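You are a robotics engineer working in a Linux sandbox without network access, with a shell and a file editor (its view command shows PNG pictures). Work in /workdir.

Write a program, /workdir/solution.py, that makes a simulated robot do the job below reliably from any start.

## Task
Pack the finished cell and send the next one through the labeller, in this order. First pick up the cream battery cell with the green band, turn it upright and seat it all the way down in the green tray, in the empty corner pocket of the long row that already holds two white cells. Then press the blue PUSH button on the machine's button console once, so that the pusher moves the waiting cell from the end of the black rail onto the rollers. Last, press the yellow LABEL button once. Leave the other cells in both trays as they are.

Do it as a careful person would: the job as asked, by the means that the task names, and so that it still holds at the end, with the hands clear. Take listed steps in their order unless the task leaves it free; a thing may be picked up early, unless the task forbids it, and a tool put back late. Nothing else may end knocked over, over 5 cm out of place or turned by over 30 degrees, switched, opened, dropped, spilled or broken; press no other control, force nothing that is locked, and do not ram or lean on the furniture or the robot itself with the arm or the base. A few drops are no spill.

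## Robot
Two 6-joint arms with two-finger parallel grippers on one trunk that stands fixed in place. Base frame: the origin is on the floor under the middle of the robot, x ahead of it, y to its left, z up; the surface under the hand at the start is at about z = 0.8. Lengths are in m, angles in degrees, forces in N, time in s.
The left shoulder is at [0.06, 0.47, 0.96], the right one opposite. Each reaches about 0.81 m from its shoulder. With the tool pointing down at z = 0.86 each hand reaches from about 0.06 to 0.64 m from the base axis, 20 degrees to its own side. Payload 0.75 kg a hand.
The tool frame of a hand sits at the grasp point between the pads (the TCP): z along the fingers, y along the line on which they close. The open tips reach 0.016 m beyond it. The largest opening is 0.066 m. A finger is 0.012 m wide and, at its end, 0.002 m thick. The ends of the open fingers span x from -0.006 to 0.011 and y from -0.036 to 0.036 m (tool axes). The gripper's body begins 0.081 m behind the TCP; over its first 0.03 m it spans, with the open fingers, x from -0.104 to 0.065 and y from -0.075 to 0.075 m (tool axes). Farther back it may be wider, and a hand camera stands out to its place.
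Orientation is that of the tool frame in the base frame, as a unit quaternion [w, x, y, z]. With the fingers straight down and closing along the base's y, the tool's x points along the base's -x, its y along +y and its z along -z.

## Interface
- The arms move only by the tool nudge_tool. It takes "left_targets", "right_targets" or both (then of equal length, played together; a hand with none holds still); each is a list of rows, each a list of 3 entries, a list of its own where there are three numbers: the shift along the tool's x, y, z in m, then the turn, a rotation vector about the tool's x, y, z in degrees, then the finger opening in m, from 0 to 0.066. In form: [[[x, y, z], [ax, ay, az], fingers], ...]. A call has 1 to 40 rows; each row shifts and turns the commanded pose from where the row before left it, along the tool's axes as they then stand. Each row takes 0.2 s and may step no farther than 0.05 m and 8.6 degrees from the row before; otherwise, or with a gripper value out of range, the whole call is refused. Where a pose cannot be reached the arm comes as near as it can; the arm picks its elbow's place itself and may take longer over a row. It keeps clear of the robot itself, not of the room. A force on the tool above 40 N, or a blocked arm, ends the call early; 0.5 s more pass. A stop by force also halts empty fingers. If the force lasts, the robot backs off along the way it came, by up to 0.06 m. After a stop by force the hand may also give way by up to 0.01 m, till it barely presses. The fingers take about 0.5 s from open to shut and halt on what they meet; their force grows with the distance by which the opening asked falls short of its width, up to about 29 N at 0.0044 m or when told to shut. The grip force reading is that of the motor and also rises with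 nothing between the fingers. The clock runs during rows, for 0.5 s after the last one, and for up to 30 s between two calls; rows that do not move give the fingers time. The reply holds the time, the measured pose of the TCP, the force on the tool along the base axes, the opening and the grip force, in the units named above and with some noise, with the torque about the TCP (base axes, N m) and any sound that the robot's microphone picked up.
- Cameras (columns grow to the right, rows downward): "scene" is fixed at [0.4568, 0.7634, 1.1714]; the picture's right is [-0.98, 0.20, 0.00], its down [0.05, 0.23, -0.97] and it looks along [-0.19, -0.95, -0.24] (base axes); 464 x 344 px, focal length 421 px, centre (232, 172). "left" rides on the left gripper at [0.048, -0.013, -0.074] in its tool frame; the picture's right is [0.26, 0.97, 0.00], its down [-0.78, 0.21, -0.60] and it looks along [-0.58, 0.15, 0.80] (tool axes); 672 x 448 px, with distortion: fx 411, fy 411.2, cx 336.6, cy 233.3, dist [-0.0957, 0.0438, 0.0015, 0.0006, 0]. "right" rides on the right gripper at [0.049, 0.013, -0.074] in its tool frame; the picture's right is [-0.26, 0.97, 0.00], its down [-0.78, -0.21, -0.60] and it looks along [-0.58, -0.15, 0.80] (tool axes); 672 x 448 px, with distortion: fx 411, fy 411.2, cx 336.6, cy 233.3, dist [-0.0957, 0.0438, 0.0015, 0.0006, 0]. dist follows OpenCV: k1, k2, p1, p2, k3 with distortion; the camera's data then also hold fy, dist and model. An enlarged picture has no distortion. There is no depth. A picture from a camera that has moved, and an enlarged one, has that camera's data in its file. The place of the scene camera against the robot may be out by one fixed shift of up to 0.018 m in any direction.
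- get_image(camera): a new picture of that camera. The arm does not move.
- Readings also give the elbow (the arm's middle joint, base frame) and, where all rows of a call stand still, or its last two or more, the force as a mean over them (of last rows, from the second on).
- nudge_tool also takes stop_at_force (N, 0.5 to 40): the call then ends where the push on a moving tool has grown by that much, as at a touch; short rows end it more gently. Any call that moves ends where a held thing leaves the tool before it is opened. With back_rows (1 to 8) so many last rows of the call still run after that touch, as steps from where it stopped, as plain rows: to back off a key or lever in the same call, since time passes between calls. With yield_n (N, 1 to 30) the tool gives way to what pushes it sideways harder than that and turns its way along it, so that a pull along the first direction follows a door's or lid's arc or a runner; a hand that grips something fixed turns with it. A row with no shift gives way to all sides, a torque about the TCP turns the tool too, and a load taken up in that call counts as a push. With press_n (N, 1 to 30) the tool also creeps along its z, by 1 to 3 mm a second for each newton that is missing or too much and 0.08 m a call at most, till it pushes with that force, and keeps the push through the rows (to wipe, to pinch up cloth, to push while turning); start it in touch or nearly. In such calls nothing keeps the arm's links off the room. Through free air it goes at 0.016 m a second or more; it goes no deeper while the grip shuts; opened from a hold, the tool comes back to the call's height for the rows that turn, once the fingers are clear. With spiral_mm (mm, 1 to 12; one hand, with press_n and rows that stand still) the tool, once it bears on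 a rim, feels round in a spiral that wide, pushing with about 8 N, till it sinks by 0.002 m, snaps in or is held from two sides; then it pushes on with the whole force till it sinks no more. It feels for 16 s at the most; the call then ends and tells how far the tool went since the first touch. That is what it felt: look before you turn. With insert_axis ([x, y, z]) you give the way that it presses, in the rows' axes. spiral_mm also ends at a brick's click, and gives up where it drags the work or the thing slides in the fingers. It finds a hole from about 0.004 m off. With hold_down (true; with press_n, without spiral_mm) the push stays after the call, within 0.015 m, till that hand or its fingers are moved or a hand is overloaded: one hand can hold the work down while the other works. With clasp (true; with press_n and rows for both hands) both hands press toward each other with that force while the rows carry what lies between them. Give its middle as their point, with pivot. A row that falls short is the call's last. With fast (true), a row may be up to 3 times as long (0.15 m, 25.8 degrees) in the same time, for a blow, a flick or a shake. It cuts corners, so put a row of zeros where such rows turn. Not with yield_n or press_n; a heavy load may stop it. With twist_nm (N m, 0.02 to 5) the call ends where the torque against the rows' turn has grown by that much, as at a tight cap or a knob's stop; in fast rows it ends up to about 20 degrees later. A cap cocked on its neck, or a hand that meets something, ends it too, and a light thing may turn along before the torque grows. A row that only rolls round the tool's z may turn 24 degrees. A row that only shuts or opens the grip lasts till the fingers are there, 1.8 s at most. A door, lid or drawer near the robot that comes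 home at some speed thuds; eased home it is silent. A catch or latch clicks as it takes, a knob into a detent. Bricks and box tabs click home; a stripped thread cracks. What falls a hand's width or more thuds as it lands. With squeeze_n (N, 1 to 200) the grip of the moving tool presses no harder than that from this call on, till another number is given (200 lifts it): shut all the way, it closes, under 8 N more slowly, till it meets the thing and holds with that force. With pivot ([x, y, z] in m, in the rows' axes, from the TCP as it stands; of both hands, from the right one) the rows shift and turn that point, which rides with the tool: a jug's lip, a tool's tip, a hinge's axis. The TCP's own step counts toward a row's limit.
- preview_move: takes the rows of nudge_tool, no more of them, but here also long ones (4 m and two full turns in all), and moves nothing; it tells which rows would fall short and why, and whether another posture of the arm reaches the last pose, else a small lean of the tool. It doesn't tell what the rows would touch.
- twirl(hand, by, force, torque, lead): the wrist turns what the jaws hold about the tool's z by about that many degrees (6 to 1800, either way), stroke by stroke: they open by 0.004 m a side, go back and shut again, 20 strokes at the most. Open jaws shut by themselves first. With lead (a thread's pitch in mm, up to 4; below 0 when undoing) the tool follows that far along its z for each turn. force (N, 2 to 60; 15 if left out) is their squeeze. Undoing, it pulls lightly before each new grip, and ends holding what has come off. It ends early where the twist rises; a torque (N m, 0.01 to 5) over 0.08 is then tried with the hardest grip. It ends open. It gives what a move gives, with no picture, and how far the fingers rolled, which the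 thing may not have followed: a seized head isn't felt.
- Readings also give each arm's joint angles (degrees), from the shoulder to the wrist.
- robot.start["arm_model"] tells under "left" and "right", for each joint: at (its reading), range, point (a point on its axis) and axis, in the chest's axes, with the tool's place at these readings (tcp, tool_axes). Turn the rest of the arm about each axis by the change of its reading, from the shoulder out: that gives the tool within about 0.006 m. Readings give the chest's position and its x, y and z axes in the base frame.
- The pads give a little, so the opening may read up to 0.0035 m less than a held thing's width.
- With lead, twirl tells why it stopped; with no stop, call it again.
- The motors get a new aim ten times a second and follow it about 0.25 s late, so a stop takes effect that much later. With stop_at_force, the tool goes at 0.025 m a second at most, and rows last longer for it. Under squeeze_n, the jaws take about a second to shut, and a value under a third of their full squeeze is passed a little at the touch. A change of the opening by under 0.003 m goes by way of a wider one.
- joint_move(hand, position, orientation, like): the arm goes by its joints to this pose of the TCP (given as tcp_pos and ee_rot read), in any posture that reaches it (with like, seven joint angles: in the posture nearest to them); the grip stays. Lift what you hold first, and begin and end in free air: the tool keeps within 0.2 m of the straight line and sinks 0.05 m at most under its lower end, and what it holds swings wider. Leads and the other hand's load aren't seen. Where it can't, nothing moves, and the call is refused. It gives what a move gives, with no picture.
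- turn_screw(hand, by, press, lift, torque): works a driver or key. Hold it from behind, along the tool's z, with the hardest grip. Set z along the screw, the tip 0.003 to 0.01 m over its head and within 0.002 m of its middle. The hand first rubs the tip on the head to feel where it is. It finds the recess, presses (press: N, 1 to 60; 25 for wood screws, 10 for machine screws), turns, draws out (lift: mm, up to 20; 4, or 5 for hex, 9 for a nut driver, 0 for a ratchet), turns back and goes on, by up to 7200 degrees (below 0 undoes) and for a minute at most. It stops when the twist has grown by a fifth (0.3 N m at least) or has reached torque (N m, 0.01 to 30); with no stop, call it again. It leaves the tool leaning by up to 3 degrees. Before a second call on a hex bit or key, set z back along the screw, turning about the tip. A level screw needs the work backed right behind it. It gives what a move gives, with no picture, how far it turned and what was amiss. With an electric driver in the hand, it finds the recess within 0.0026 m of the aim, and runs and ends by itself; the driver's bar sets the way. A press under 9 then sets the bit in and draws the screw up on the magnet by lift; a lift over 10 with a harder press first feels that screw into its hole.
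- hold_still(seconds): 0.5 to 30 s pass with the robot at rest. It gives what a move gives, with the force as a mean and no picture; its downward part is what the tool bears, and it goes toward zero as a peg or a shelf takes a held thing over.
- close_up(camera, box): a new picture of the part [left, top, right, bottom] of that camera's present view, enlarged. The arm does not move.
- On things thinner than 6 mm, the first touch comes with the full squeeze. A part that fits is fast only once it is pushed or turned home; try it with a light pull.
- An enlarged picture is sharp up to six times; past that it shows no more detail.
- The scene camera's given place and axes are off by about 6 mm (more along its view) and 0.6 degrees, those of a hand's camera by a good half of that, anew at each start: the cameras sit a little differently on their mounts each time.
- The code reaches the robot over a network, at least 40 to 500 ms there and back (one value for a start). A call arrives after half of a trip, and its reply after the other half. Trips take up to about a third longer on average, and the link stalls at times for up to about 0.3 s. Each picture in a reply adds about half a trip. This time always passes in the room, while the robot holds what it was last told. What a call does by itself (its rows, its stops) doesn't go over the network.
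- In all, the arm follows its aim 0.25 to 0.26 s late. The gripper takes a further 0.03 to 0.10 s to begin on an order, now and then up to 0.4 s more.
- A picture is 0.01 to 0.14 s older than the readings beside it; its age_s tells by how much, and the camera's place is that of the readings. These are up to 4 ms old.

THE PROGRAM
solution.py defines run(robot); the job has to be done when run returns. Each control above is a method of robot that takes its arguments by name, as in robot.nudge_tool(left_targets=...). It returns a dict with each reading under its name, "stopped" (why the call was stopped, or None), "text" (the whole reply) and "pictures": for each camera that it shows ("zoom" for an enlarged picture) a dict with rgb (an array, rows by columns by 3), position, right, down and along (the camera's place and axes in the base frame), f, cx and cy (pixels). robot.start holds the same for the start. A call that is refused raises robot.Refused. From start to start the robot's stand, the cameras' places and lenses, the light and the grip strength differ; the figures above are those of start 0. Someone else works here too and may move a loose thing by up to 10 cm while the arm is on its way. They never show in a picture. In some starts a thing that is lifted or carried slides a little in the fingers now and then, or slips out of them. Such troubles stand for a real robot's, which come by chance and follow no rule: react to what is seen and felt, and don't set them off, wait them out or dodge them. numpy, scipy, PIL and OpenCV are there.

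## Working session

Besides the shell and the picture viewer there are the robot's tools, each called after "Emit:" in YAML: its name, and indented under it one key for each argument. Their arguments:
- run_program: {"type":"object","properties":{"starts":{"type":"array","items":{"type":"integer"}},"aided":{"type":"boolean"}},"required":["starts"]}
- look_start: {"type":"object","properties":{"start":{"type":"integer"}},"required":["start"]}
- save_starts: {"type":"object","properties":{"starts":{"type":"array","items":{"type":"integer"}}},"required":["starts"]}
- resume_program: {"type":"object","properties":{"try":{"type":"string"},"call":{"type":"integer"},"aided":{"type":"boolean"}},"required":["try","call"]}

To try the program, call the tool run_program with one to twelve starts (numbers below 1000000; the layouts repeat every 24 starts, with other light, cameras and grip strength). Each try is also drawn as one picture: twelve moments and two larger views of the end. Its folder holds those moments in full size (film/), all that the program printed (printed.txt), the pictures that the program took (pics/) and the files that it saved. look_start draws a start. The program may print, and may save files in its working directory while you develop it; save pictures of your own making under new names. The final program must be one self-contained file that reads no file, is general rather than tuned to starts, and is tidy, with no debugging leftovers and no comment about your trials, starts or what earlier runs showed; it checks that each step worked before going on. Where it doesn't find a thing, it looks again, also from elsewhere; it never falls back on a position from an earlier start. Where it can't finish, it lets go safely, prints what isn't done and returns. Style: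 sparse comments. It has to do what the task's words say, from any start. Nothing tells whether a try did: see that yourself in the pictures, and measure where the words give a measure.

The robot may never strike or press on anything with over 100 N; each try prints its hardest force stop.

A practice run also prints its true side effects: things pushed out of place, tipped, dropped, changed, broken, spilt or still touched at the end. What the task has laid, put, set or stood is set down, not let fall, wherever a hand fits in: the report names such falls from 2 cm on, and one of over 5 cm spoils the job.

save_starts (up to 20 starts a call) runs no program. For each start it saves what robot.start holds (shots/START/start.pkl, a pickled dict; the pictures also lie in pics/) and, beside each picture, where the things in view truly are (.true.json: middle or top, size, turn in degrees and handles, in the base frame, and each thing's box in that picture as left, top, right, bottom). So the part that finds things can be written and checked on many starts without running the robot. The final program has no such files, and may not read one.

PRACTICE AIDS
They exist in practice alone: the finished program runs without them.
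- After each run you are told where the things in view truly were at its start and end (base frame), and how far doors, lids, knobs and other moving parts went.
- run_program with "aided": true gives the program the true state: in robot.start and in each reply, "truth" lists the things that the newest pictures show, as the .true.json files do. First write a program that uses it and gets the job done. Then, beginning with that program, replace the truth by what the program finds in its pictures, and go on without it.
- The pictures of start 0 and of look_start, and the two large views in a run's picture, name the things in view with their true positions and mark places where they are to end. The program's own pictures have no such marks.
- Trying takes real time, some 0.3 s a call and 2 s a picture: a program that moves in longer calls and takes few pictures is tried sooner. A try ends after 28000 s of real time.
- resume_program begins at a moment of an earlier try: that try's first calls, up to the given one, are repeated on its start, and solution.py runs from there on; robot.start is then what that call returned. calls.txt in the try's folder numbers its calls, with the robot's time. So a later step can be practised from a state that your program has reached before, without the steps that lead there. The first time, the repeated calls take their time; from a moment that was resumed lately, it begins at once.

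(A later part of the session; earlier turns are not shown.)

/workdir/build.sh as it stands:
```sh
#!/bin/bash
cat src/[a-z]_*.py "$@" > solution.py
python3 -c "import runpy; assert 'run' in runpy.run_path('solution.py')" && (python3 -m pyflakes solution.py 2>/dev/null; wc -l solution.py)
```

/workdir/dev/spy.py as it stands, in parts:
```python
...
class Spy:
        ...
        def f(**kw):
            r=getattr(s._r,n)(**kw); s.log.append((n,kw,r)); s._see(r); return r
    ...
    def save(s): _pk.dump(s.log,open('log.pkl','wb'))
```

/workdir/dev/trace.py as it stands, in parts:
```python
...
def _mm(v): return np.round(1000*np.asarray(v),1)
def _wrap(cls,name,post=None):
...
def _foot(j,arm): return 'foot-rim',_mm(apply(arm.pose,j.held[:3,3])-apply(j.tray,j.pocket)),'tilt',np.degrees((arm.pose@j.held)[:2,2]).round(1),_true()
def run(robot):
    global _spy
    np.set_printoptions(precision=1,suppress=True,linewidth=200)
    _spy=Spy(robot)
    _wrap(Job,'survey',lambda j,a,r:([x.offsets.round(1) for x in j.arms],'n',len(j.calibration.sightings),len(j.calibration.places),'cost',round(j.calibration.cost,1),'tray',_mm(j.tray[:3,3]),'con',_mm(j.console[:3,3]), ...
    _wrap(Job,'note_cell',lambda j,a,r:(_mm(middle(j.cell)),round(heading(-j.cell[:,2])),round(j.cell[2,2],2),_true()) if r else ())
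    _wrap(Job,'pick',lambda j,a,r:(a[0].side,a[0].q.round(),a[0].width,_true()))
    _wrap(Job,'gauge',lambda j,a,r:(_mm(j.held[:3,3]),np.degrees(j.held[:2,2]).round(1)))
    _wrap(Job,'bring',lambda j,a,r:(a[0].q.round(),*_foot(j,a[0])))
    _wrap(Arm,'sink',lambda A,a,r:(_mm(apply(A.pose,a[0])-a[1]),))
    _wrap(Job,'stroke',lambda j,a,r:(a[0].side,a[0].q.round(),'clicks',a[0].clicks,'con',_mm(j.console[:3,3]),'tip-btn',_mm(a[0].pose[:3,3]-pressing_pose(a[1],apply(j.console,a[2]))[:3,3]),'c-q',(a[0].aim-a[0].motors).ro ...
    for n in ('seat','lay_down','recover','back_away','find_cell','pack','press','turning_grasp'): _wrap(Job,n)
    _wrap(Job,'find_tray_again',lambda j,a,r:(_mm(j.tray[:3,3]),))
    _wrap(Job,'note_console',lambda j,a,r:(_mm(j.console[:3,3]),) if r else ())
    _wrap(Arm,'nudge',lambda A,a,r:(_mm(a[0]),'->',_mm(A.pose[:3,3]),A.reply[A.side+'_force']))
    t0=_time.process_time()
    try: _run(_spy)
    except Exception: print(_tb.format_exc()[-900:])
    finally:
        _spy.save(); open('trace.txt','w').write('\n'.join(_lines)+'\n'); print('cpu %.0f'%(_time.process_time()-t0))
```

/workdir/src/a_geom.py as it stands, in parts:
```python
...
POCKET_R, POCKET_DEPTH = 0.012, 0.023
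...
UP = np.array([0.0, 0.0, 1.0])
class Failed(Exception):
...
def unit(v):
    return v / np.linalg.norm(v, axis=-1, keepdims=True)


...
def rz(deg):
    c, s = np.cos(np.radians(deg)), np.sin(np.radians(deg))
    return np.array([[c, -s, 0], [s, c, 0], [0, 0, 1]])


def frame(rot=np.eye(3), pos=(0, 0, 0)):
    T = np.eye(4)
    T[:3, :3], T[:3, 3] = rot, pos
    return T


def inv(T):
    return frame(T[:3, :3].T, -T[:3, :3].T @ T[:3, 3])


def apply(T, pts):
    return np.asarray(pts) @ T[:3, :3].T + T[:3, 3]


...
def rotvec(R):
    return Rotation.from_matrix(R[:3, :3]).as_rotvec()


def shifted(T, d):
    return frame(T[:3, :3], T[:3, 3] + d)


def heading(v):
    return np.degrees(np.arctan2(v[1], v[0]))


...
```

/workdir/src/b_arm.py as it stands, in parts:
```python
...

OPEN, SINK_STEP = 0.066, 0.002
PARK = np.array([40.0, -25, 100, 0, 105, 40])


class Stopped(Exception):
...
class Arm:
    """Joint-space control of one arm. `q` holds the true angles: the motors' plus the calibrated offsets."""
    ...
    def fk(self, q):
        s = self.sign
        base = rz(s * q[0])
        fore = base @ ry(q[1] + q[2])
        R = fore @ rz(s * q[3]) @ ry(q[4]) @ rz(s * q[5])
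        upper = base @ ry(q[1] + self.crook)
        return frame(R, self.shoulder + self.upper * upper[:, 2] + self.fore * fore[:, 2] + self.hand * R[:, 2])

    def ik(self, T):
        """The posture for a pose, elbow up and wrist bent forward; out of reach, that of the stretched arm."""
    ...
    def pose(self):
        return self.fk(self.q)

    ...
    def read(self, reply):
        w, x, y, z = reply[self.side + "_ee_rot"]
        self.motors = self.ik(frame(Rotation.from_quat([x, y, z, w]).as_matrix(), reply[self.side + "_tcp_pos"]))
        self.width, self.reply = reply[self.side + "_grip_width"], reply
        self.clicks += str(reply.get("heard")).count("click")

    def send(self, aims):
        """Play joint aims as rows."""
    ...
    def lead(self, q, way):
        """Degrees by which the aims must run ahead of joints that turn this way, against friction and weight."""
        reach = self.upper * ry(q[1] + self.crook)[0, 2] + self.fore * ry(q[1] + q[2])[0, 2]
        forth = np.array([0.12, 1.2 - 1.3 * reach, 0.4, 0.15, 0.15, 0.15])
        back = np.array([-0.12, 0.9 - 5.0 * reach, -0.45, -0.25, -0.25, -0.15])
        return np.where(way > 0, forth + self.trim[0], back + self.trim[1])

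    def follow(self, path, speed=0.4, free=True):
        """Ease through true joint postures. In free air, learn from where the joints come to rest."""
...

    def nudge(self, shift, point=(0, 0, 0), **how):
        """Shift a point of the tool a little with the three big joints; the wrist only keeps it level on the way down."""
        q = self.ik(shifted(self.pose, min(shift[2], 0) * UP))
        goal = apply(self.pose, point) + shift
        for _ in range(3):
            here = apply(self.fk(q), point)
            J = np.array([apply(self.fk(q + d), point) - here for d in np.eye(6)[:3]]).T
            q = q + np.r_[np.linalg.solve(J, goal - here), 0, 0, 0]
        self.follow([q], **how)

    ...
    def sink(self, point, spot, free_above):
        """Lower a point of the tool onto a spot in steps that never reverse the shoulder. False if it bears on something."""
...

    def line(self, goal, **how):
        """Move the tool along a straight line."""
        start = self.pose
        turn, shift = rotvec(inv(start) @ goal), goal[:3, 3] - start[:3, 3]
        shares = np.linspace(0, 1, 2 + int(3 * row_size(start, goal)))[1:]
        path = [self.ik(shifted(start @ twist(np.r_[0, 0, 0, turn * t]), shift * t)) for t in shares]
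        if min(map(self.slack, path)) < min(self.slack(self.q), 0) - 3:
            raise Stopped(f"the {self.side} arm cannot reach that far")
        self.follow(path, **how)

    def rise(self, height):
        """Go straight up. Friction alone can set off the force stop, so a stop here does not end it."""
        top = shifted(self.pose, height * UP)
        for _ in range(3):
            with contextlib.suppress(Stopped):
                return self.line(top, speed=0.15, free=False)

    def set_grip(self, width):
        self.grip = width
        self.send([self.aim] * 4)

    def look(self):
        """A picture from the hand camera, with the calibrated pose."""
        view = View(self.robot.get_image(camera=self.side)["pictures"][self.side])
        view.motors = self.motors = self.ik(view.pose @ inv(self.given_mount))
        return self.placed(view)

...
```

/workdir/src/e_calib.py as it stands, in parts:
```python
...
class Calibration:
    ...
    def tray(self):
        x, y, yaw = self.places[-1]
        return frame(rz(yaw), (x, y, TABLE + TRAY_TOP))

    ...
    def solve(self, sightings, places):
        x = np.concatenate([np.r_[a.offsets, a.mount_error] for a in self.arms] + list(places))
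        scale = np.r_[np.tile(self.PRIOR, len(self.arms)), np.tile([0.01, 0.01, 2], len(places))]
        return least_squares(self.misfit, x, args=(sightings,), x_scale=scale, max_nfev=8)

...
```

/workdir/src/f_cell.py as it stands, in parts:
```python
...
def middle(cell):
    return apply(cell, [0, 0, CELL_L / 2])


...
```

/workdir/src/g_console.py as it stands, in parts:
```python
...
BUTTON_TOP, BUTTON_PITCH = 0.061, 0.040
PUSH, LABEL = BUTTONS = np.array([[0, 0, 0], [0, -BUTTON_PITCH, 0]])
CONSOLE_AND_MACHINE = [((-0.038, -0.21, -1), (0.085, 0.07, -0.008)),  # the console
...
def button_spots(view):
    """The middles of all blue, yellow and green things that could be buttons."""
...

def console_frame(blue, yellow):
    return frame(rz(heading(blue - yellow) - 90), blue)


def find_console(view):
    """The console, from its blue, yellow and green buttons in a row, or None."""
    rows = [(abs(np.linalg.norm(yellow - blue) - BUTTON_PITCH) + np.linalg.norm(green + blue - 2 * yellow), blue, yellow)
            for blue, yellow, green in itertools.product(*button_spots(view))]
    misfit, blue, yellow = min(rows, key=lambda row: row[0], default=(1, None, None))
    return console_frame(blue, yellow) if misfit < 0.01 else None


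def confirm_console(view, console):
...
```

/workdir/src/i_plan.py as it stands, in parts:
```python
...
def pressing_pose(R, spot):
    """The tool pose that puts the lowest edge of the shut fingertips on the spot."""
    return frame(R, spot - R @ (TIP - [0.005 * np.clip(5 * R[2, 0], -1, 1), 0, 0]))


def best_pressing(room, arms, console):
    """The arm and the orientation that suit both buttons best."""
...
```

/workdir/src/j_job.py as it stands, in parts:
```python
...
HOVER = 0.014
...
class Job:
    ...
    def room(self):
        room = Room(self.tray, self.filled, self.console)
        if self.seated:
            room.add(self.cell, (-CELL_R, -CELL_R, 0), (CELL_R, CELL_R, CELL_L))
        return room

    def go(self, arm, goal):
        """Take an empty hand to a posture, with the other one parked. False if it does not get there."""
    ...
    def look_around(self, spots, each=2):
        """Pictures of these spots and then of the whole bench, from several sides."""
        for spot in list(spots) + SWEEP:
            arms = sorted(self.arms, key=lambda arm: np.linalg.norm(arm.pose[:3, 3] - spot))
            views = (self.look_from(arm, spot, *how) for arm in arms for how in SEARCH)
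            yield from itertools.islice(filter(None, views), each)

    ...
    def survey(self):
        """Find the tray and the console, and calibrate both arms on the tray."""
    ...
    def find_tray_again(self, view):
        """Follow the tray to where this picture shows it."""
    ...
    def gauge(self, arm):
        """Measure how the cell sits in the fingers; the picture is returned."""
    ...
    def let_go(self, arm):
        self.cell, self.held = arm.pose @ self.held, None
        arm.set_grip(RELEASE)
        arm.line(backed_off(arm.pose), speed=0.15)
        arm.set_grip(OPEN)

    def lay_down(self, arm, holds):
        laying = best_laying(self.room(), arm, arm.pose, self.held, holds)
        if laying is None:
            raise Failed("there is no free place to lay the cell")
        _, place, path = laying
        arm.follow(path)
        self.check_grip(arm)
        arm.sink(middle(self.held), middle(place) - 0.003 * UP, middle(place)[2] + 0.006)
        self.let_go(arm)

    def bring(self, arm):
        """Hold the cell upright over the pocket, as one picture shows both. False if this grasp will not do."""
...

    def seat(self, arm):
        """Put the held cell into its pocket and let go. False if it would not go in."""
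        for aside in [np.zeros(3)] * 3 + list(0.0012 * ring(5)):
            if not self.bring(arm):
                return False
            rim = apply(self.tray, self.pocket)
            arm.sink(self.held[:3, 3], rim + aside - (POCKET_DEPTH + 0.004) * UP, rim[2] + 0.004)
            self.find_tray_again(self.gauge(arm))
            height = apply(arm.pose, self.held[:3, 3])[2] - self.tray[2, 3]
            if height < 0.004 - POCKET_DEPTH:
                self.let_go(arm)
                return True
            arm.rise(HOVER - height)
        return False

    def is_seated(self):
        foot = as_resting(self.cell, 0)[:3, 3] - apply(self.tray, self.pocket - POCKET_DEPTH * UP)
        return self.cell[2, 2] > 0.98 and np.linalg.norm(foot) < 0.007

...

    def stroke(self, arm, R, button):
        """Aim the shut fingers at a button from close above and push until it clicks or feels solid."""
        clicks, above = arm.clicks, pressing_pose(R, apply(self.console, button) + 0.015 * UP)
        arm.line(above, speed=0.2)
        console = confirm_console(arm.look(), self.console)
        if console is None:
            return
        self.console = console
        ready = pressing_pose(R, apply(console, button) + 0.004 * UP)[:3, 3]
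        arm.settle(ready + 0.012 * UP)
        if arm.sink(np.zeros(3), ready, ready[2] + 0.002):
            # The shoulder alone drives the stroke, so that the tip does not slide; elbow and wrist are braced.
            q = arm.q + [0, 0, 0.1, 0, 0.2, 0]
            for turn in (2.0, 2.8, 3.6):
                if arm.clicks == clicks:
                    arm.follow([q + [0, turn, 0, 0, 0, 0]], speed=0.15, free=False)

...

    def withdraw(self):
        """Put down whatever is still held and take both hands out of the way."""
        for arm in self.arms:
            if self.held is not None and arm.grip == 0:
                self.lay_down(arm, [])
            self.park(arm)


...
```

```bash
cd /workdir && cat > dev/ed.py <<'E'
def sub(path,old,new):
    s=open(path).read(); assert s.count(old)==1,(path,old,s.count(old)); open(path,'w').write(s.replace(old,new))
def cut(path,a,b,new):
    s=open(path).read(); i=s.index(a); j=s.index(b,i) if b else len(s); open(path,'w').write(s[:i]+new+s[j:])
A,F,G,H,I,J='src/b_arm.py src/f_cell.py src/g_console.py src/h_room.py src/i_plan.py src/j_job.py'.split()
E
python3 - <<'E'
exec(open('dev/ed.py').read())
sub(A,'OPEN, SINK_STEP = 0.066, 0.002','OPEN = 0.066')
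cut(A,'    def nudge(self','    def line(self','''    def nudged(self, shift, point=(0, 0, 0)):
        """The posture that shifts a point of the tool a little; the wrist only keeps it level on the way down."""
        q = self.ik(shifted(self.pose, min(shift[2], 0) * UP))
        goal = apply(self.pose, point) + shift
        for _ in range(3):
            here = apply(self.fk(q), point)
            J = np.array([apply(self.fk(q + d), point) - here for d in np.eye(6)[:3]]).T
            q = q + np.r_[np.linalg.solve(J, goal - here), 0, 0, 0]
        return q

    def settle(self, goal):
        for _ in range(6):
            miss = goal - self.pose[:3, 3]
            if np.linalg.norm(miss) < 0.002:
                break
            self.follow([self.nudged(miss)], speed=0.15)

    def step_down(self, point, spot, drop, push=0.0):
        """Lower a point of the tool over a spot, the shoulder pressing by `push` degrees more; how far it sank."""
        before = apply(self.pose, point)
        aside = 0.7 * (spot - before)[:2]
        aside *= 0.002 / max(np.linalg.norm(aside), 0.002)
        self.follow([self.nudged(np.r_[aside, -drop], point) + push * SHOULDER], speed=0.08, free=not push)
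        return before[2] - apply(self.pose, point)[2]

    def approach(self, point, spot):
        """Come down on a spot in free air. Small steps that never reverse the shoulder are the most exact."""
        for _ in range(16):
            if apply(self.pose, point)[2] < spot[2] + 0.001:
                break
            self.step_down(point, spot, 0.002)

    def touch_down(self, point, spot):
        """Go on down until the point bears lightly on something or is well below the spot."""
        while self.step_down(point, spot, 0.003, push=0.3) > 0.001 and apply(self.pose, point)[2] > spot[2] - 0.004:
            pass

''')
sub(A,'PARK = np.array([40.0, -25, 100, 0, 105, 40])\n','PARK = np.array([40.0, -25, 100, 0, 105, 40])\nSHOULDER = np.eye(6)[1]\n')

cut(G,'def console_frame',None,'''def find_console(view):
    """The console, from its blue, yellow and green buttons in a row, or None."""
    rows = [(abs(np.linalg.norm(yellow - blue) - BUTTON_PITCH) + np.linalg.norm(green + blue - 2 * yellow), blue, yellow)
            for blue, yellow, green in itertools.product(*button_spots(view))]
    misfit, blue, yellow = min(rows, key=lambda row: row[0], default=(1, None, None))
    return frame(rz(heading(blue - yellow) - 90), blue) if misfit < 0.01 else None

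''')
sub(G,'PUSH, LABEL = BUTTONS = np.array([[0, 0, 0], [0, -BUTTON_PITCH, 0]])','PUSH, LABEL = 0, 1\nBUTTONS = np.array([[0, 0, 0], [0, -BUTTON_PITCH, 0]])')

sub(J,'''        arm.sink(middle(self.held), middle(place) - 0.003 * UP, middle(place)[2] + 0.006)
''','''        arm.approach(middle(self.held), middle(place) + 0.004 * UP)
        arm.touch_down(middle(self.held), middle(place))
''')
cut(J,'    def seat(self','    def is_seated','''    def feel_in(self, arm, rim):
        """Set the foot down short of the pocket's middle and slide it outward, pressing lightly, until it drops in."""
        foot, outward = self.held[:3, 3], unit((rim - arm.shoulder) * [1, 1, 0])
        arm.approach(foot, rim - 0.001 * outward + 0.003 * UP)
        for along in np.linspace(-0.001, 0.0025, 7):
            arm.step_down(foot, rim + along * outward, 0, push=0.45)
            if apply(arm.pose, foot)[2] < rim[2] - 0.003:
                arm.touch_down(foot, rim - POCKET_DEPTH * UP)
                return

    def seat(self, arm):
        """Put the held cell into its pocket and let go. False if it would not go in."""
        for aside in (0, 0, 0.001, -0.001, 0, 0.002, -0.002):
            if not self.bring(arm):
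                return False
            rim = apply(self.tray, self.pocket)
            self.feel_in(arm, rim + aside * unit(np.cross(UP, rim - arm.shoulder)))
            self.find_tray_again(self.gauge(arm))
            height = apply(arm.pose, self.held[:3, 3])[2] - self.tray[2, 3]
            if height < 0.004 - POCKET_DEPTH:
                self.let_go(arm)
                return True
            arm.rise(HOVER - height)
        return False

''')
cut(J,'    def stroke(self','    def withdraw','''    def take_aim(self, arm, R, button):
        """Bring the shut fingers just above a button, as seen from close by. False if it is not there."""
        expected = apply(self.console, BUTTONS[button])
        if not self.go(arm, arm.ik(pressing_pose(R, expected + 0.04 * UP))):
            return False
        arm.line(pressing_pose(R, expected + 0.015 * UP), speed=0.2)
        for spot in button_spots(arm.look())[button]:
            if np.linalg.norm(spot - expected) < 0.015:
                ready = pressing_pose(R, spot + 0.004 * UP)[:3, 3]
                arm.settle(ready + 0.012 * UP)
                arm.approach(np.zeros(3), ready)
                return True
        return False

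    def press(self, button):
        """Press a button once; only a stroke that gave no click is repeated."""
        for _ in range(4):
            arm, R = best_pressing(self.room(), self.arms, self.console)
            clicks = arm.clicks
            arm.set_grip(0.0)
            with contextlib.suppress(Stopped):
                if self.take_aim(arm, R, button):
                    # The shoulder alone drives the stroke, so that the tip does not slide; elbow and wrist are braced.
                    q = arm.q + [0, 0, 0.1, 0, 0.2, 0]
                    for turn in (2.0, 2.8, 3.6):
                        if arm.clicks == clicks:
                            arm.follow([q + turn * SHOULDER], speed=0.15, free=False)
            arm.rise(0.04)
            if arm.clicks > clicks:
                self.robot.hold_still(seconds=4)
                return
            arm.set_grip(OPEN)
            any(map(self.note_console, self.look_around([self.console[:3, 3]])))
        raise Failed("the button did not click")

''')
cut('dev/trace.py',"    _wrap(Arm,'sink'","    for n in","""    _wrap(Job,'feel_in',lambda j,a,r:_foot(j,a[0]))
    _wrap(Job,'take_aim',lambda j,a,r:(a[0].side,a[0].q.round()))
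    _wrap(Job,'press',lambda j,a,r:('clicks',[x.clicks for x in j.arms]))
""")
sub('dev/trace.py',"'pack','press',","'pack',")
cut('dev/trace.py',"    _wrap(Arm,'nudge'","    t0=","""    def _rt(A,d):
        o=unit((A.pose[:3,3]-A.shoulder)*[1,1,0]); return _mm([d@o,d@np.cross(UP,o),d[2]])
    _wrap(Arm,'step_down',lambda A,a,r:('r,t,z',_rt(A,apply(A.pose,a[0])-a[1])))
""")
E
cat > dev/exp6.py <<'E'

def run(robot):
    job=Job(robot); job.survey(); out=[]
    for button in (1,0):
        arm,R=best_pressing(job.room(),job.arms,job.console); arm.set_grip(0.0)
        print('aim',job.take_aim(arm,R,button),arm.side,arm.q.round()); ready=arm.pose.copy()
        for k in range(24):
            rows=(10,4,2)[k%3]; q=arm.q+[0,0,.1,0,.2,0]; z0=arm.pose[2,3]-ready[2,3]; c0=arm.clicks
            m=q-arm.offsets; lead=arm.lead(m,np.ones(6)); way=np.array([0,1,1,0,1,0])
            arm.send([np.where(way>0,m+lead+2.0*SHOULDER*t,arm.aim) for t in np.linspace(0,1,rows+1)[1:]]); c1=arm.clicks
            d=1000*(arm.pose-ready)[:3,3]; f=arm.reply[arm.side+'_force'][2]
            arm.line(shifted(ready,.012*UP),speed=.15,free=False); c2=arm.clicks
            arm.approach(np.zeros(3),ready[:3,3])
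            out.append((button,rows,c1-c0,c2-c1,arm.clicks-c2,1000*z0,*d,f))
        arm.rise(.04)
    out=np.array(out); np.save('out.npy',out)
    for rows in (10,4,2):
        o=out[out[:,1]==rows]; print(rows,'down',''.join('%d'%c for c in o[:,2]),'up',int(o[:,3:5].sum()),'d',o[:,6:9].mean(0).round(1),o[:,6:9].std(0).round(1),'f',o[:,9].mean().round(1))
E
./build.sh dev/exp6.py
```

```text
1356 solution.py
```

Emit:
run_program:
  starts: [2,0]
  aided: true

```text
start 2: the program ran to its end; ended at 720 s after 404 calls; force stops 0; side effects: none; picture: runs/014_start2/film.png
truly, at the start (base frame, m): labelled cell middle [0.38, 0.095, 0.811], turned 0.0 degrees; green finished tray pocket two top [0.371, -0.033, 0.803], turned -180.0 degrees; blue push button middle [0.517, -0.069, 0.857], slid to -0.0 (shut 0.0, open 0.003); yellow label button middle [0.517, -0.109, 0.857], slid to -0.0 (shut 0.0, open 0.003); stock cell middle [0.371, -0.147, 0.838], turned -90.0 degrees; red emergency stop middle [0.517, -0.242, 0.877], slid to 0.0 (shut 0.0, open 0.006); stock cell middle [0.409, -0.147, 0.838], turned -90.0 degrees; stock cell middle [0.371, -0.109, 0.838], turned -90.0 degrees; black reset button middle [0.517, -0.189, 0.857], slid to -0.0 (shut 0.0, open 0.003); green cycle button middle [0.517, -0.149, 0.857], slid to -0.0 (shut 0.0, open 0.003); green finished tray middle [0.39, -0.09, 0.813], turned -180.0 degrees; red main switch middle [0.571, -0.242, 0.862], turned to 90.0 degrees (shut 0.0, open 90.0); white feed button middle [0.517, -0.029, 0.857], slid to -0.0 (shut 0.0, open 0.003); new cell middle [0.519, 0.091, 0.838], turned -99.0 degrees; new cell middle [0.519, 0.129, 0.838], turned 94.0 degrees; new cell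 middle [0.519, 0.053, 0.838], turned -61.0 degrees
truly, at the end (base frame, m): labelled cell middle [0.38, 0.095, 0.811], turned 0.0 degrees; green finished tray pocket two top [0.371, -0.033, 0.803], turned -180.0 degrees; blue push button middle [0.517, -0.069, 0.857], slid to -0.0 (shut 0.0, open 0.003); yellow label button middle [0.517, -0.109, 0.857], slid to -0.0 (shut 0.0, open 0.003); white feed button middle [0.517, -0.029, 0.857], slid to -0.0 (shut 0.0, open 0.003); green cycle button middle [0.517, -0.149, 0.857], slid to -0.0 (shut 0.0, open 0.003); black reset button middle [0.517, -0.189, 0.857], slid to -0.0 (shut 0.0, open 0.003); new cell middle [0.519, 0.053, 0.838], turned -61.0 degrees; purple returned cell middle [0.557, 0.053, 0.838], turned -20.0 degrees; stock cell middle [0.409, -0.147, 0.838], turned -90.0 degrees; green finished tray middle [0.39, -0.09, 0.813], turned -180.0 degrees; stock cell middle [0.371, -0.109, 0.838], turned -90.0 degrees; new cell middle [0.519, 0.091, 0.838], turned -99.0 degrees; red emergency stop middle [0.517, -0.242, 0.877], slid to 0.0 (shut 0.0, open 0.006); blue returned cell middle [0.557, 0.091, 0.838], turned -70.0 degrees; stock cell middle [0.371, -0.147, 0.838], turned -90.0 degrees
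truly, parts that move: blue push button slides from 0 (shut) to 3 (open) mm: -0 at the start, -0 to 3 on the way, -0 at the end; yellow label button slides from 0 (shut) to 3 (open) mm: -0 at the start, -0 to 3 on the way, -0 at the end; red emergency stop slides from 0 (shut) to 6 (open) mm: 0 at the start, 0 to 0 on the way, 0 at the end; black reset button slides from 0 (shut) to 3 (open) mm: -0 at the start, -0 to -0 on the way, -0 at the end; green cycle button slides from 0 (shut) to 3 (open) mm: -0 at the start, -0 to -0 on the way, -0 at the end; red main switch turns from 0 (shut) to 90 (open) degrees: 90 at the start, 90 to 90 on the way, 90 at the end; white feed button slides from 0 (shut) to 3 (open) mm: -0 at the start, -0 to -0 on the way, -0 at the end
aim True right [38. 37. 71.  1. 52. -3.]
aim True right [41. 43. 61.  0. 56.  1.]
10 down 1111111111222211 up 0 d [-1.1 -1.5 -4.8] [0.6 0.8 0.1] f 13.3
4 down 2111111111111111 up 0 d [-1.1 -1.2 -4.8] [0.9 0.6 0.2] f 12.3
2 down 1111111111111111 up 0 d [-0.4 -0.6 -4.7] [0.5 0.6 0.2] f 12.4

start 0: the program ran to its end; ended at 784 s after 373 calls; force stops 0; side effects: none; picture: runs/014_start0/film.png
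truly, at the start (base frame, m): labelled cell middle [0.38, 0.195, 0.811], turned 0.0 degrees; green finished tray pocket two top [0.371, 0.067, 0.803], turned 180.0 degrees; blue push button middle [0.517, 0.031, 0.857], slid to -0.0 (shut 0.0, open 0.003); yellow label button middle [0.517, -0.009, 0.857], slid to -0.0 (shut 0.0, open 0.003); stock cell middle [0.371, -0.047, 0.838], turned -90.0 degrees; stock cell middle [0.371, -0.009, 0.838], turned -90.0 degrees; stock cell middle [0.409, -0.047, 0.838], turned -90.0 degrees; green finished tray middle [0.39, 0.01, 0.813], turned 180.0 degrees; red emergency stop middle [0.517, -0.142, 0.877], slid to 0.0 (shut 0.0, open 0.006); black reset button middle [0.517, -0.089, 0.857], slid to -0.0 (shut 0.0, open 0.003); green cycle button middle [0.517, -0.049, 0.857], slid to -0.0 (shut 0.0, open 0.003); white feed button middle [0.517, 0.071, 0.857], slid to -0.0 (shut 0.0, open 0.003); new cell middle [0.519, 0.153, 0.838], turned -61.0 degrees; new cell middle [0.519, 0.191, 0.838], turned -99.0 degrees; red main switch middle [0.571, -0.142, 0.862], turned to 90.0 degrees (shut 0.0, open 90.0); new cell middle [0.519, 0.229, 0.838], turned 94.0 degrees
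truly, at the end (base frame, m): labelled cell middle [0.38, 0.195, 0.811], turned 0.0 degrees; green finished tray pocket two top [0.371, 0.067, 0.803], turned 180.0 degrees; blue push button middle [0.517, 0.031, 0.857], slid to -0.0 (shut 0.0, open 0.003); yellow label button middle [0.517, -0.009, 0.857], slid to -0.0 (shut 0.0, open 0.003); white feed button middle [0.517, 0.071, 0.857], slid to -0.0 (shut 0.0, open 0.003); green cycle button middle [0.517, -0.049, 0.857], slid to -0.0 (shut 0.0, open 0.003); black reset button middle [0.517, -0.089, 0.857], slid to -0.0 (shut 0.0, open 0.003); new cell middle [0.519, 0.153, 0.838], turned -61.0 degrees; purple returned cell middle [0.557, 0.153, 0.838], turned -20.0 degrees; stock cell middle [0.409, -0.047, 0.838], turned -90.0 degrees; green finished tray middle [0.39, 0.01, 0.813], turned 180.0 degrees; stock cell middle [0.371, -0.009, 0.838], turned -90.0 degrees; new cell middle [0.519, 0.191, 0.838], turned -99.0 degrees; blue returned cell middle [0.557, 0.191, 0.838], turned -70.0 degrees; stock cell middle [0.371, -0.047, 0.838], turned -90.0 degrees; red main switch middle [0.571, -0.142, 0.862], turned to 90.0 degrees (shut 0.0, open 90.0)
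truly, parts that move: blue push button slides from 0 (shut) to 3 (open) mm: -0 at the start, -0 to 3 on the way, -0 at the end; yellow label button slides from 0 (shut) to 3 (open) mm: -0 at the start, -0 to 3 on the way, -0 at the end; red emergency stop slides from 0 (shut) to 6 (open) mm: 0 at the start, 0 to 0 on the way, 0 at the end; black reset button slides from 0 (shut) to 3 (open) mm: -0 at the start, -0 to -0 on the way, -0 at the end; green cycle button slides from 0 (shut) to 3 (open) mm: -0 at the start, -0 to -0 on the way, -0 at the end; white feed button slides from 0 (shut) to 3 (open) mm: -0 at the start, -0 to -0 on the way, -0 at the end; red main switch turns from 0 (shut) to 90 (open) degrees: 90 at the start, 90 to 90 on the way, 90 at the end; red tester probe slides from 0 (shut) to 13 (open) mm: 0 at the start, 0 to 0 on the way, 0 at the end
aim True left [ 43.  44.  64.  15.  40. -25.]
aim True left [ 40.  38.  73.  20.  37. -33.]
10 down 1211211311112111 up 0 d [-2.6  0.5 -7.6] [1.4 0.9 1.5] f 11.4
4 down 1111111111111111 up 0 d [-1.4  1.3 -7.5] [0.9 0.7 1.5] f 11.2
2 down 1111111111111112 up 0 d [-1.   1.1 -7.6] [1.3 0.7 1.4] f 11.1
```

```bash
cd /workdir && python3 - <<'E'
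import pickle,numpy as np
log=pickle.load(open('runs/012_start0/log.pkl','rb'))
for i in (83,106):
    print([x for x in log[i][2]['truth'] if 'push b' in x['name'] or 'label b' in x['name']])
np.set_printoptions(precision=1,suppress=True,linewidth=200)
o=np.load('runs/014_start0/out.npy'); print(o[o[:,2]>1]); print(o[:6]); print(o[24:30])
E
grep -n "" runs/014_start2/calls.txt | sed -n 20,40p | cut -c1-120
```

```text
[{'name': 'blue push button', 'centre': [0.517, 0.031, 0.856], 'handles': [[0.517, 0.031, 0.86]], 'moves': 'slides', 'axis': [0.0, 0.0, -1.0], 'now': 0.0011, 'shut_open': [0.0, 0.003]}, {'name': 'yellow label button', 'centre': [0.517, -0.009, 0.857], 'handles': [[0.517, -0.009, 0.861]], 'moves': 'slides', 'axis': [0.0, 0.0, -1.0], 'now': -0.0, 'shut_open': [0.0, 0.003]}]
[{'name': 'blue push button', 'centre': [0.517, 0.031, 0.857], 'handles': [[0.517, 0.031, 0.861]], 'moves': 'slides', 'axis': [0.0, 0.0, -1.0], 'now': -0.0, 'shut_open': [0.0, 0.003]}, {'name': 'yellow label button', 'centre': [0.517, -0.009, 0.854], 'handles': [[0.517, -0.009, 0.858]], 'moves': 'slides', 'axis': [0.0, 0.0, -1.0], 'now': 0.003, 'shut_open': [0.0, 0.003]}]
[[ 1.  10.   2.   0.   0.  -1.2 -2.1  1.1 -6.  11.7]
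 [ 1.  10.   2.   0.   0.  -0.9 -3.3  1.6 -6.8 13.5]
 [ 1.  10.   3.   0.   0.  -1.6 -4.  -1.  -6.1 11.5]
 [ 0.  10.   2.   0.   0.  -0.7 -2.2  1.  -8.9  7.9]
 [ 0.   2.   2.   0.   0.   0.8 -1.2  0.8 -8.8  8. ]]
[[ 1.  10.   1.   0.   0.   0.  -2.5  0.3 -5.9 10.7]
 [ 1.   4.   1.   0.   0.   0.9 -0.9  1.8 -6.1 12.9]
 [ 1.   2.   1.   0.   0.  -0.8  0.6  1.  -5.8 10. ]
 [ 1.  10.   2.   0.   0.  -1.2 -2.1  1.1 -6.  11.7]
 [ 1.   4.   1.   0.   0.  -0.5 -1.   1.1 -6.2 15.7]
 [ 1.   2.   1.   0.   0.  -0.7 -1.5  1.6 -6.2 12.4]]
[[ 0.  10.   1.   0.   0.   0.  -1.1  1.1 -8.6  9.8]
 [ 0.   4.   1.   0.   0.  -0.  -0.1  1.5 -8.9  9.9]
 [ 0.   2.   1.   0.   0.  -4.  -0.1  1.4 -9.  12.9]
 [ 0.  10.   1.   0.   0.   0.3 -2.9  0.4 -9.1  8.2]
 [ 0.   4.   1.   0.   0.  -0.  -1.3  0.9 -8.9  9.5]
 [ 0.   2.   1.   0.   0.  -0.6 -0.5  1.  -9.  11.8]]
20:20 71.9 s get_image
21:21 81.7 s nudge_tool
22:22 84.3 s nudge_tool
23:23 84.4 s get_image
24:24 87.6 s nudge_tool
25:25 96.4 s nudge_tool
26:26 98.0 s nudge_tool
27:27 100.4 s nudge_tool
28:28 100.5 s get_image
29:29 101.8 s nudge_tool
30:30 103.2 s nudge_tool
31:31 104.7 s nudge_tool
32:32 106.3 s nudge_tool
33:33 107.7 s nudge_tool
34:34 109.1 s nudge_tool
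35:35 110.5 s nudge_tool
36:36 112.0 s nudge_tool
37:37 113.4 s nudge_tool
38:38 116.0 s nudge_tool
39:39 118.6 s nudge_tool
40:40 120.3 s nudge_tool
```

```bash
cd /workdir && cat > dev/exp7.py <<'E'

def run(robot):
    job=Job(robot); job.survey()
    arm,R=best_pressing(job.room(),job.arms,job.console); arm.set_grip(0.0)
    job.take_aim(arm,R,0); z0=arm.pose[2,3]
    def now():
        r=robot.get_image(camera=arm.side)
        return 1000*[x['now'] for x in r['truth'] if x['name']=='blue push button'][0]
    def go(way,until):
        s=''
        arm.send([arm.aim+SHOULDER*(arm.motors[1]+arm.lead(arm.motors,way*np.ones(6))[1]-0.2*way-arm.aim[1])])
        for k in range(30):
            c=arm.clicks; arm.send([arm.aim+0.07*way*SHOULDER]); n=now()
            s+=' %.1f(%.1f)%s'%(n,1000*(z0-arm.pose[2,3]),'*'*(arm.clicks-c))
            if (n-until)*way>=0: break
        print(way,s)
    m=arm.motors; arm.send([np.where([0,0,1,0,1,0],m+arm.lead(m,np.ones(6)),arm.aim)])
    go(1,2.9); go(-1,1.9); go(1,2.9); go(-1,1.2); go(1,2.9)
    arm.rise(.04)
E
./build.sh dev/exp7.py
```

```text
1357 solution.py
```

Emit:
run_program:
  starts: [2]
  aided: true

```text
start 2: the program ran to its end; ended at 153 s after 110 calls; force stops 0; side effects: none; picture: runs/015_start2/film.png
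truly, at the start (base frame, m): labelled cell middle [0.38, 0.095, 0.811], turned 0.0 degrees; green finished tray pocket two top [0.371, -0.033, 0.803], turned -180.0 degrees; blue push button middle [0.517, -0.069, 0.857], slid to -0.0 (shut 0.0, open 0.003); yellow label button middle [0.517, -0.109, 0.857], slid to -0.0 (shut 0.0, open 0.003); stock cell middle [0.371, -0.147, 0.838], turned -90.0 degrees; red emergency stop middle [0.517, -0.242, 0.877], slid to 0.0 (shut 0.0, open 0.006); stock cell middle [0.409, -0.147, 0.838], turned -90.0 degrees; stock cell middle [0.371, -0.109, 0.838], turned -90.0 degrees; black reset button middle [0.517, -0.189, 0.857], slid to -0.0 (shut 0.0, open 0.003); green cycle button middle [0.517, -0.149, 0.857], slid to -0.0 (shut 0.0, open 0.003); green finished tray middle [0.39, -0.09, 0.813], turned -180.0 degrees; red main switch middle [0.571, -0.242, 0.862], turned to 90.0 degrees (shut 0.0, open 90.0); white feed button middle [0.517, -0.029, 0.857], slid to -0.0 (shut 0.0, open 0.003); new cell middle [0.519, 0.091, 0.838], turned -99.0 degrees; new cell middle [0.519, 0.129, 0.838], turned 94.0 degrees; new cell middle [0.519, 0.053, 0.838], turned -61.0 degrees
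truly, at the end (base frame, m): labelled cell middle [0.38, 0.095, 0.811], turned 0.0 degrees; green finished tray pocket two top [0.371, -0.033, 0.803], turned -180.0 degrees; blue push button middle [0.517, -0.069, 0.857], slid to -0.0 (shut 0.0, open 0.003); yellow label button middle [0.517, -0.109, 0.857], slid to -0.0 (shut 0.0, open 0.003); white feed button middle [0.517, -0.029, 0.857], slid to -0.0 (shut 0.0, open 0.003); green cycle button middle [0.517, -0.149, 0.857], slid to -0.0 (shut 0.0, open 0.003); black reset button middle [0.517, -0.189, 0.857], slid to -0.0 (shut 0.0, open 0.003); new cell middle [0.519, 0.053, 0.838], turned -61.0 degrees; purple returned cell middle [0.557, 0.053, 0.838], turned -20.0 degrees; stock cell middle [0.409, -0.147, 0.838], turned -90.0 degrees; green finished tray middle [0.39, -0.09, 0.813], turned -180.0 degrees; stock cell middle [0.371, -0.109, 0.838], turned -90.0 degrees; new cell middle [0.519, 0.091, 0.838], turned -99.0 degrees; red emergency stop middle [0.517, -0.242, 0.877], slid to 0.0 (shut 0.0, open 0.006); blue returned cell middle [0.557, 0.091, 0.838], turned -70.0 degrees; stock cell middle [0.371, -0.147, 0.838], turned -90.0 degrees
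truly, parts that move: blue push button slides from 0 (shut) to 3 (open) mm: -0 at the start, -0 to 3 on the way, -0 at the end; yellow label button slides from 0 (shut) to 3 (open) mm: -0 at the start, -0 to -0 on the way, -0 at the end; red emergency stop slides from 0 (shut) to 6 (open) mm: 0 at the start, 0 to 0 on the way, 0 at the end; black reset button slides from 0 (shut) to 3 (open) mm: -0 at the start, -0 to -0 on the way, -0 at the end; green cycle button slides from 0 (shut) to 3 (open) mm: -0 at the start, -0 to -0 on the way, -0 at the end; red main switch turns from 0 (shut) to 90 (open) degrees: 90 at the start, 90 to 90 on the way, 90 at the end; white feed button slides from 0 (shut) to 3 (open) mm: -0 at the start, -0 to -0 on the way, -0 at the end
1  0.5(3.2) 0.5(3.2) 0.6(3.3) 0.7(3.4) 0.8(3.5) 0.9(3.6) 1.1(3.6) 1.2(3.7) 1.5(4.0) 1.7(4.4) 2.3(4.9)* 2.9(5.8)
-1  1.1(3.9)
1  1.0(3.7) 1.1(3.9) 1.4(4.1) 1.5(4.3) 1.7(4.5) 2.0(4.7) 2.3(5.0) 3.0(5.8)
-1  2.5(5.2) 2.3(4.9) 2.0(4.6) 1.7(4.7) 1.5(4.4) 0.1(2.6)
1  2.2(4.9)* 2.4(5.1) 2.4(5.1) 2.5(5.2) 2.6(5.3) 2.8(5.5) 3.0(5.7)
```

```bash
cd /workdir && cat > dev/exp6.py <<'E'

def run(robot):
    job=Job(robot); job.survey(); out=[]; V=(0.03,0.06,0.1)
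    for button in (1,0):
        arm,R=best_pressing(job.room(),job.arms,job.console); arm.set_grip(0.0)
        print('aim',job.take_aim(arm,R,button),arm.side,arm.q.round()); ready=arm.pose.copy()
        for k in range(30):
            v=V[k%3]; z0=arm.pose[2,3]-ready[2,3]; c0=arm.clicks
            m=arm.motors; lead=arm.lead(m,np.ones(6)); way=np.array([0,0,1,0,1,0])
            a0=arm.aim; a1=np.where(way>0,m+lead,a0); n=int(1.8/v)
            arm.send([a0+(a1-a0)*min(i*v/0.3,1)+SHOULDER*v*i for i in range(1,n+1)]); c1=arm.clicks
            d=1000*(arm.pose-ready)[:3,3]; f=arm.reply[arm.side+'_force'][2]
            arm.line(shifted(ready,.012*UP),speed=.15,free=False); c2=arm.clicks
            arm.approach(np.zeros(3),ready[:3,3])
            out.append((button,v,c1-c0,c2-c1,arm.clicks-c2,1000*z0,*d,f))
        arm.rise(.04)
    out=np.array(out); np.save('out.npy',out)
    for rows in V:
        o=out[out[:,1]==rows]; print(rows,'down',''.join('%d'%c for c in o[:,2]),'up',int(o[:,3:5].sum()),'d',o[:,6:9].mean(0).round(1),o[:,6:9].std(0).round(1),'f',o[:,9].mean().round(1))
E
./build.sh dev/exp6.py
```

```text
1357 solution.py
```

Emit:
run_program:
  starts: [2,0]
  aided: true

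```text
start 2: the program crashed; ended at 334 s after 136 calls; force stops 0; side effects: none; picture: runs/016_start2/film.png
truly, at the start (base frame, m): labelled cell middle [0.38, 0.095, 0.811], turned 0.0 degrees; green finished tray pocket two top [0.371, -0.033, 0.803], turned -180.0 degrees; blue push button middle [0.517, -0.069, 0.857], slid to -0.0 (shut 0.0, open 0.003); yellow label button middle [0.517, -0.109, 0.857], slid to -0.0 (shut 0.0, open 0.003); stock cell middle [0.371, -0.147, 0.838], turned -90.0 degrees; red emergency stop middle [0.517, -0.242, 0.877], slid to 0.0 (shut 0.0, open 0.006); stock cell middle [0.409, -0.147, 0.838], turned -90.0 degrees; stock cell middle [0.371, -0.109, 0.838], turned -90.0 degrees; black reset button middle [0.517, -0.189, 0.857], slid to -0.0 (shut 0.0, open 0.003); green cycle button middle [0.517, -0.149, 0.857], slid to -0.0 (shut 0.0, open 0.003); green finished tray middle [0.39, -0.09, 0.813], turned -180.0 degrees; red main switch middle [0.571, -0.242, 0.862], turned to 90.0 degrees (shut 0.0, open 90.0); white feed button middle [0.517, -0.029, 0.857], slid to -0.0 (shut 0.0, open 0.003); new cell middle [0.519, 0.091, 0.838], turned -99.0 degrees; new cell middle [0.519, 0.129, 0.838], turned 94.0 degrees; new cell middle [0.519, 0.053, 0.838], turned -61.0 degrees
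truly, at the end (base frame, m): labelled cell middle [0.38, 0.095, 0.811], turned 0.0 degrees; green finished tray pocket two top [0.371, -0.033, 0.803], turned -180.0 degrees; blue push button middle [0.517, -0.069, 0.857], slid to -0.0 (shut 0.0, open 0.003); yellow label button middle [0.517, -0.109, 0.857], slid to -0.0 (shut 0.0, open 0.003); white feed button middle [0.517, -0.029, 0.857], slid to -0.0 (shut 0.0, open 0.003); green cycle button middle [0.517, -0.149, 0.857], slid to -0.0 (shut 0.0, open 0.003); black reset button middle [0.517, -0.189, 0.857], slid to -0.0 (shut 0.0, open 0.003); purple returned cell middle [0.557, 0.053, 0.838], turned -20.0 degrees; red emergency stop middle [0.517, -0.242, 0.877], slid to 0.0 (shut 0.0, open 0.006); new cell middle [0.519, 0.053, 0.838], turned -61.0 degrees; red main switch middle [0.571, -0.242, 0.862], turned to 90.0 degrees (shut 0.0, open 90.0); blue returned cell middle [0.557, 0.091, 0.838], turned -70.0 degrees; new cell middle [0.519, 0.091, 0.838], turned -99.0 degrees; stock cell middle [0.409, -0.147, 0.838], turned -90.0 degrees; new cell middle [0.557, 0.129, 0.838], turned 46.0 degrees; new cell middle [0.519, 0.129, 0.838], turned 94.0 degrees
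truly, parts that move: blue push button slides from 0 (shut) to 3 (open) mm: -0 at the start, -0 to -0 on the way, -0 at the end; yellow label button slides from 0 (shut) to 3 (open) mm: -0 at the start, -0 to 3 on the way, -0 at the end; red emergency stop slides from 0 (shut) to 6 (open) mm: 0 at the start, 0 to 0 on the way, 0 at the end; black reset button slides from 0 (shut) to 3 (open) mm: -0 at the start, -0 to -0 on the way, -0 at the end; green cycle button slides from 0 (shut) to 3 (open) mm: -0 at the start, -0 to -0 on the way, -0 at the end; red main switch turns from 0 (shut) to 90 (open) degrees: 90 at the start, 90 to 90 on the way, 90 at the end; white feed button slides from 0 (shut) to 3 (open) mm: -0 at the start, -0 to -0 on the way, -0 at the end
aim True right [38. 37. 71.  1. 51. -3.]
Traceback (most recent call last):
  File "solution.py", line 1352, in run
    arm.approach(np.zeros(3),ready[:3,3])
    ~~~~~~~~~~~~^^^^^^^^^^^^^^^^^^^^^^^^^
  File "solution.py", line 249, in approach
    self.step_down(point, spot, 0.002)
    ~~~~~~~~~~~~~~^^^^^^^^^^^^^^^^^^^^
  File "solution.py", line 241, in step_down
    self.follow([self.nudged(np.r_[aside, -drop], point) + push * SHOULDER], speed=0.08, free=not push)
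    ~~~~~~~~~~~^^^^^^^^^^^^^^^^^^^^^^^^^^^^^^^^^^^^^^^^^^^^^^^^^^^^^^^^^^^^^^^^^^^^^^^^^^^^^^^^^^^^^^^^
  File "solution.py", line 213, in follow
    self.send(aims)
    ~~~~~~~~~^^^^^^
  File "solution.py", line 189, in send
    raise Stopped(self.reply["stopped"] or f"the {self.side} arm did not get there")
<run_path>.Stopped: the right arm did not get there

start 0: the program crashed; ended at 671 s after 263 calls; force stops 0; side effects: none; picture: runs/016_start0/film.png
truly, at the start (base frame, m): labelled cell middle [0.38, 0.195, 0.811], turned 0.0 degrees; green finished tray pocket two top [0.371, 0.067, 0.803], turned 180.0 degrees; blue push button middle [0.517, 0.031, 0.857], slid to -0.0 (shut 0.0, open 0.003); yellow label button middle [0.517, -0.009, 0.857], slid to -0.0 (shut 0.0, open 0.003); stock cell middle [0.371, -0.047, 0.838], turned -90.0 degrees; stock cell middle [0.371, -0.009, 0.838], turned -90.0 degrees; stock cell middle [0.409, -0.047, 0.838], turned -90.0 degrees; green finished tray middle [0.39, 0.01, 0.813], turned 180.0 degrees; red emergency stop middle [0.517, -0.142, 0.877], slid to 0.0 (shut 0.0, open 0.006); black reset button middle [0.517, -0.089, 0.857], slid to -0.0 (shut 0.0, open 0.003); green cycle button middle [0.517, -0.049, 0.857], slid to -0.0 (shut 0.0, open 0.003); white feed button middle [0.517, 0.071, 0.857], slid to -0.0 (shut 0.0, open 0.003); new cell middle [0.519, 0.153, 0.838], turned -61.0 degrees; new cell middle [0.519, 0.191, 0.838], turned -99.0 degrees; red main switch middle [0.571, -0.142, 0.862], turned to 90.0 degrees (shut 0.0, open 90.0); new cell middle [0.519, 0.229, 0.838], turned 94.0 degrees
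truly, at the end (base frame, m): labelled cell middle [0.38, 0.195, 0.811], turned 0.0 degrees; green finished tray pocket two top [0.371, 0.067, 0.803], turned 180.0 degrees; blue push button middle [0.517, 0.031, 0.857], slid to -0.0 (shut 0.0, open 0.003); yellow label button middle [0.517, -0.009, 0.857], slid to -0.0 (shut 0.0, open 0.003); green cycle button middle [0.517, -0.049, 0.857], slid to -0.0 (shut 0.0, open 0.003); white feed button middle [0.517, 0.071, 0.857], slid to -0.0 (shut 0.0, open 0.003); black reset button middle [0.517, -0.089, 0.857], slid to -0.0 (shut 0.0, open 0.003); red emergency stop middle [0.517, -0.142, 0.877], slid to 0.0 (shut 0.0, open 0.006); red main switch middle [0.571, -0.142, 0.862], turned to 90.0 degrees (shut 0.0, open 90.0); stock cell middle [0.409, -0.047, 0.838], turned -90.0 degrees; stock cell middle [0.371, -0.009, 0.838], turned -90.0 degrees; stock cell middle [0.371, -0.047, 0.838], turned -90.0 degrees; new cell middle [0.519, 0.153, 0.838], turned -61.0 degrees; purple returned cell middle [0.557, 0.153, 0.838], turned -20.0 degrees; green finished tray middle [0.39, 0.01, 0.813], turned 180.0 degrees; new cell middle [0.519, 0.191, 0.838], turned -99.0 degrees
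truly, parts that move: blue push button slides from 0 (shut) to 3 (open) mm: -0 at the start, -0 to -0 on the way, -0 at the end; yellow label button slides from 0 (shut) to 3 (open) mm: -0 at the start, -0 to 3 on the way, -0 at the end; red emergency stop slides from 0 (shut) to 6 (open) mm: 0 at the start, 0 to 0 on the way, 0 at the end; black reset button slides from 0 (shut) to 3 (open) mm: -0 at the start, -0 to -0 on the way, -0 at the end; green cycle button slides from 0 (shut) to 3 (open) mm: -0 at the start, -0 to -0 on the way, -0 at the end; white feed button slides from 0 (shut) to 3 (open) mm: -0 at the start, -0 to -0 on the way, -0 at the end; red main switch turns from 0 (shut) to 90 (open) degrees: 90 at the start, 90 to 90 on the way, 90 at the end; red tester probe slides from 0 (shut) to 13 (open) mm: 0 at the start, 0 to 0 on the way, 0 at the end
aim True left [ 43.  43.  64.  15.  41. -26.]
Traceback (most recent call last):
  File "solution.py", line 1352, in run
    arm.approach(np.zeros(3),ready[:3,3])
    ~~~~~~~~~~~~^^^^^^^^^^^^^^^^^^^^^^^^^
  File "solution.py", line 249, in approach
    self.step_down(point, spot, 0.002)
    ~~~~~~~~~~~~~~^^^^^^^^^^^^^^^^^^^^
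  File "solution.py", line 241, in step_down
    self.follow([self.nudged(np.r_[aside, -drop], point) + push * SHOULDER], speed=0.08, free=not push)
    ~~~~~~~~~~~^^^^^^^^^^^^^^^^^^^^^^^^^^^^^^^^^^^^^^^^^^^^^^^^^^^^^^^^^^^^^^^^^^^^^^^^^^^^^^^^^^^^^^^^
  File "solution.py", line 213, in follow
    self.send(aims)
    ~~~~~~~~~^^^^^^
  File "solution.py", line 189, in send
    raise Stopped(self.reply["stopped"] or f"the {self.side} arm did not get there")
<run_path>.Stopped: the left arm did not get there
```

```bash
cd /workdir && cat > dev/exp8.py <<'E'

def run(robot):
    arm=Arm(robot,'right'); other=Arm(robot,'left'); other.follow([PARK]); arm.follow([np.array([45.,20,90,0,60,0])])
    def play(row,n):
        for i in range(0,n,40): arm.read(robot.nudge_tool(right_targets=[[list(row[:3]),list(row[3:]),OPEN]]*min(40,n-i)))
    for ax,sizes in ((1,(0.00004,0.00014,0.00026,0.00044,0.0007)),(5,(0.014,0.034,0.064,0.14,0.26))):
        e=np.eye(6)[ax]; big=0.005 if ax<3 else 3
        for s in sizes:
            play(e*big,1); a=arm.pose; play(e*s,80); d=inv(a)@arm.pose
            got=np.r_[d[:3,3],np.degrees(rotvec(d))][ax]/80
            print(ax,s,'got %.6f'%got); play(-e*(got*80+big)/8,8)
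    print(arm.reply['text'][-300:])
E
./build.sh dev/exp8.py; sed -n 1,80p runs/016_start2/calls.txt | tail -3
```

```text
1350 solution.py
78 217.4 s nudge_tool
79 218.8 s nudge_tool
80 220.4 s nudge_tool
```

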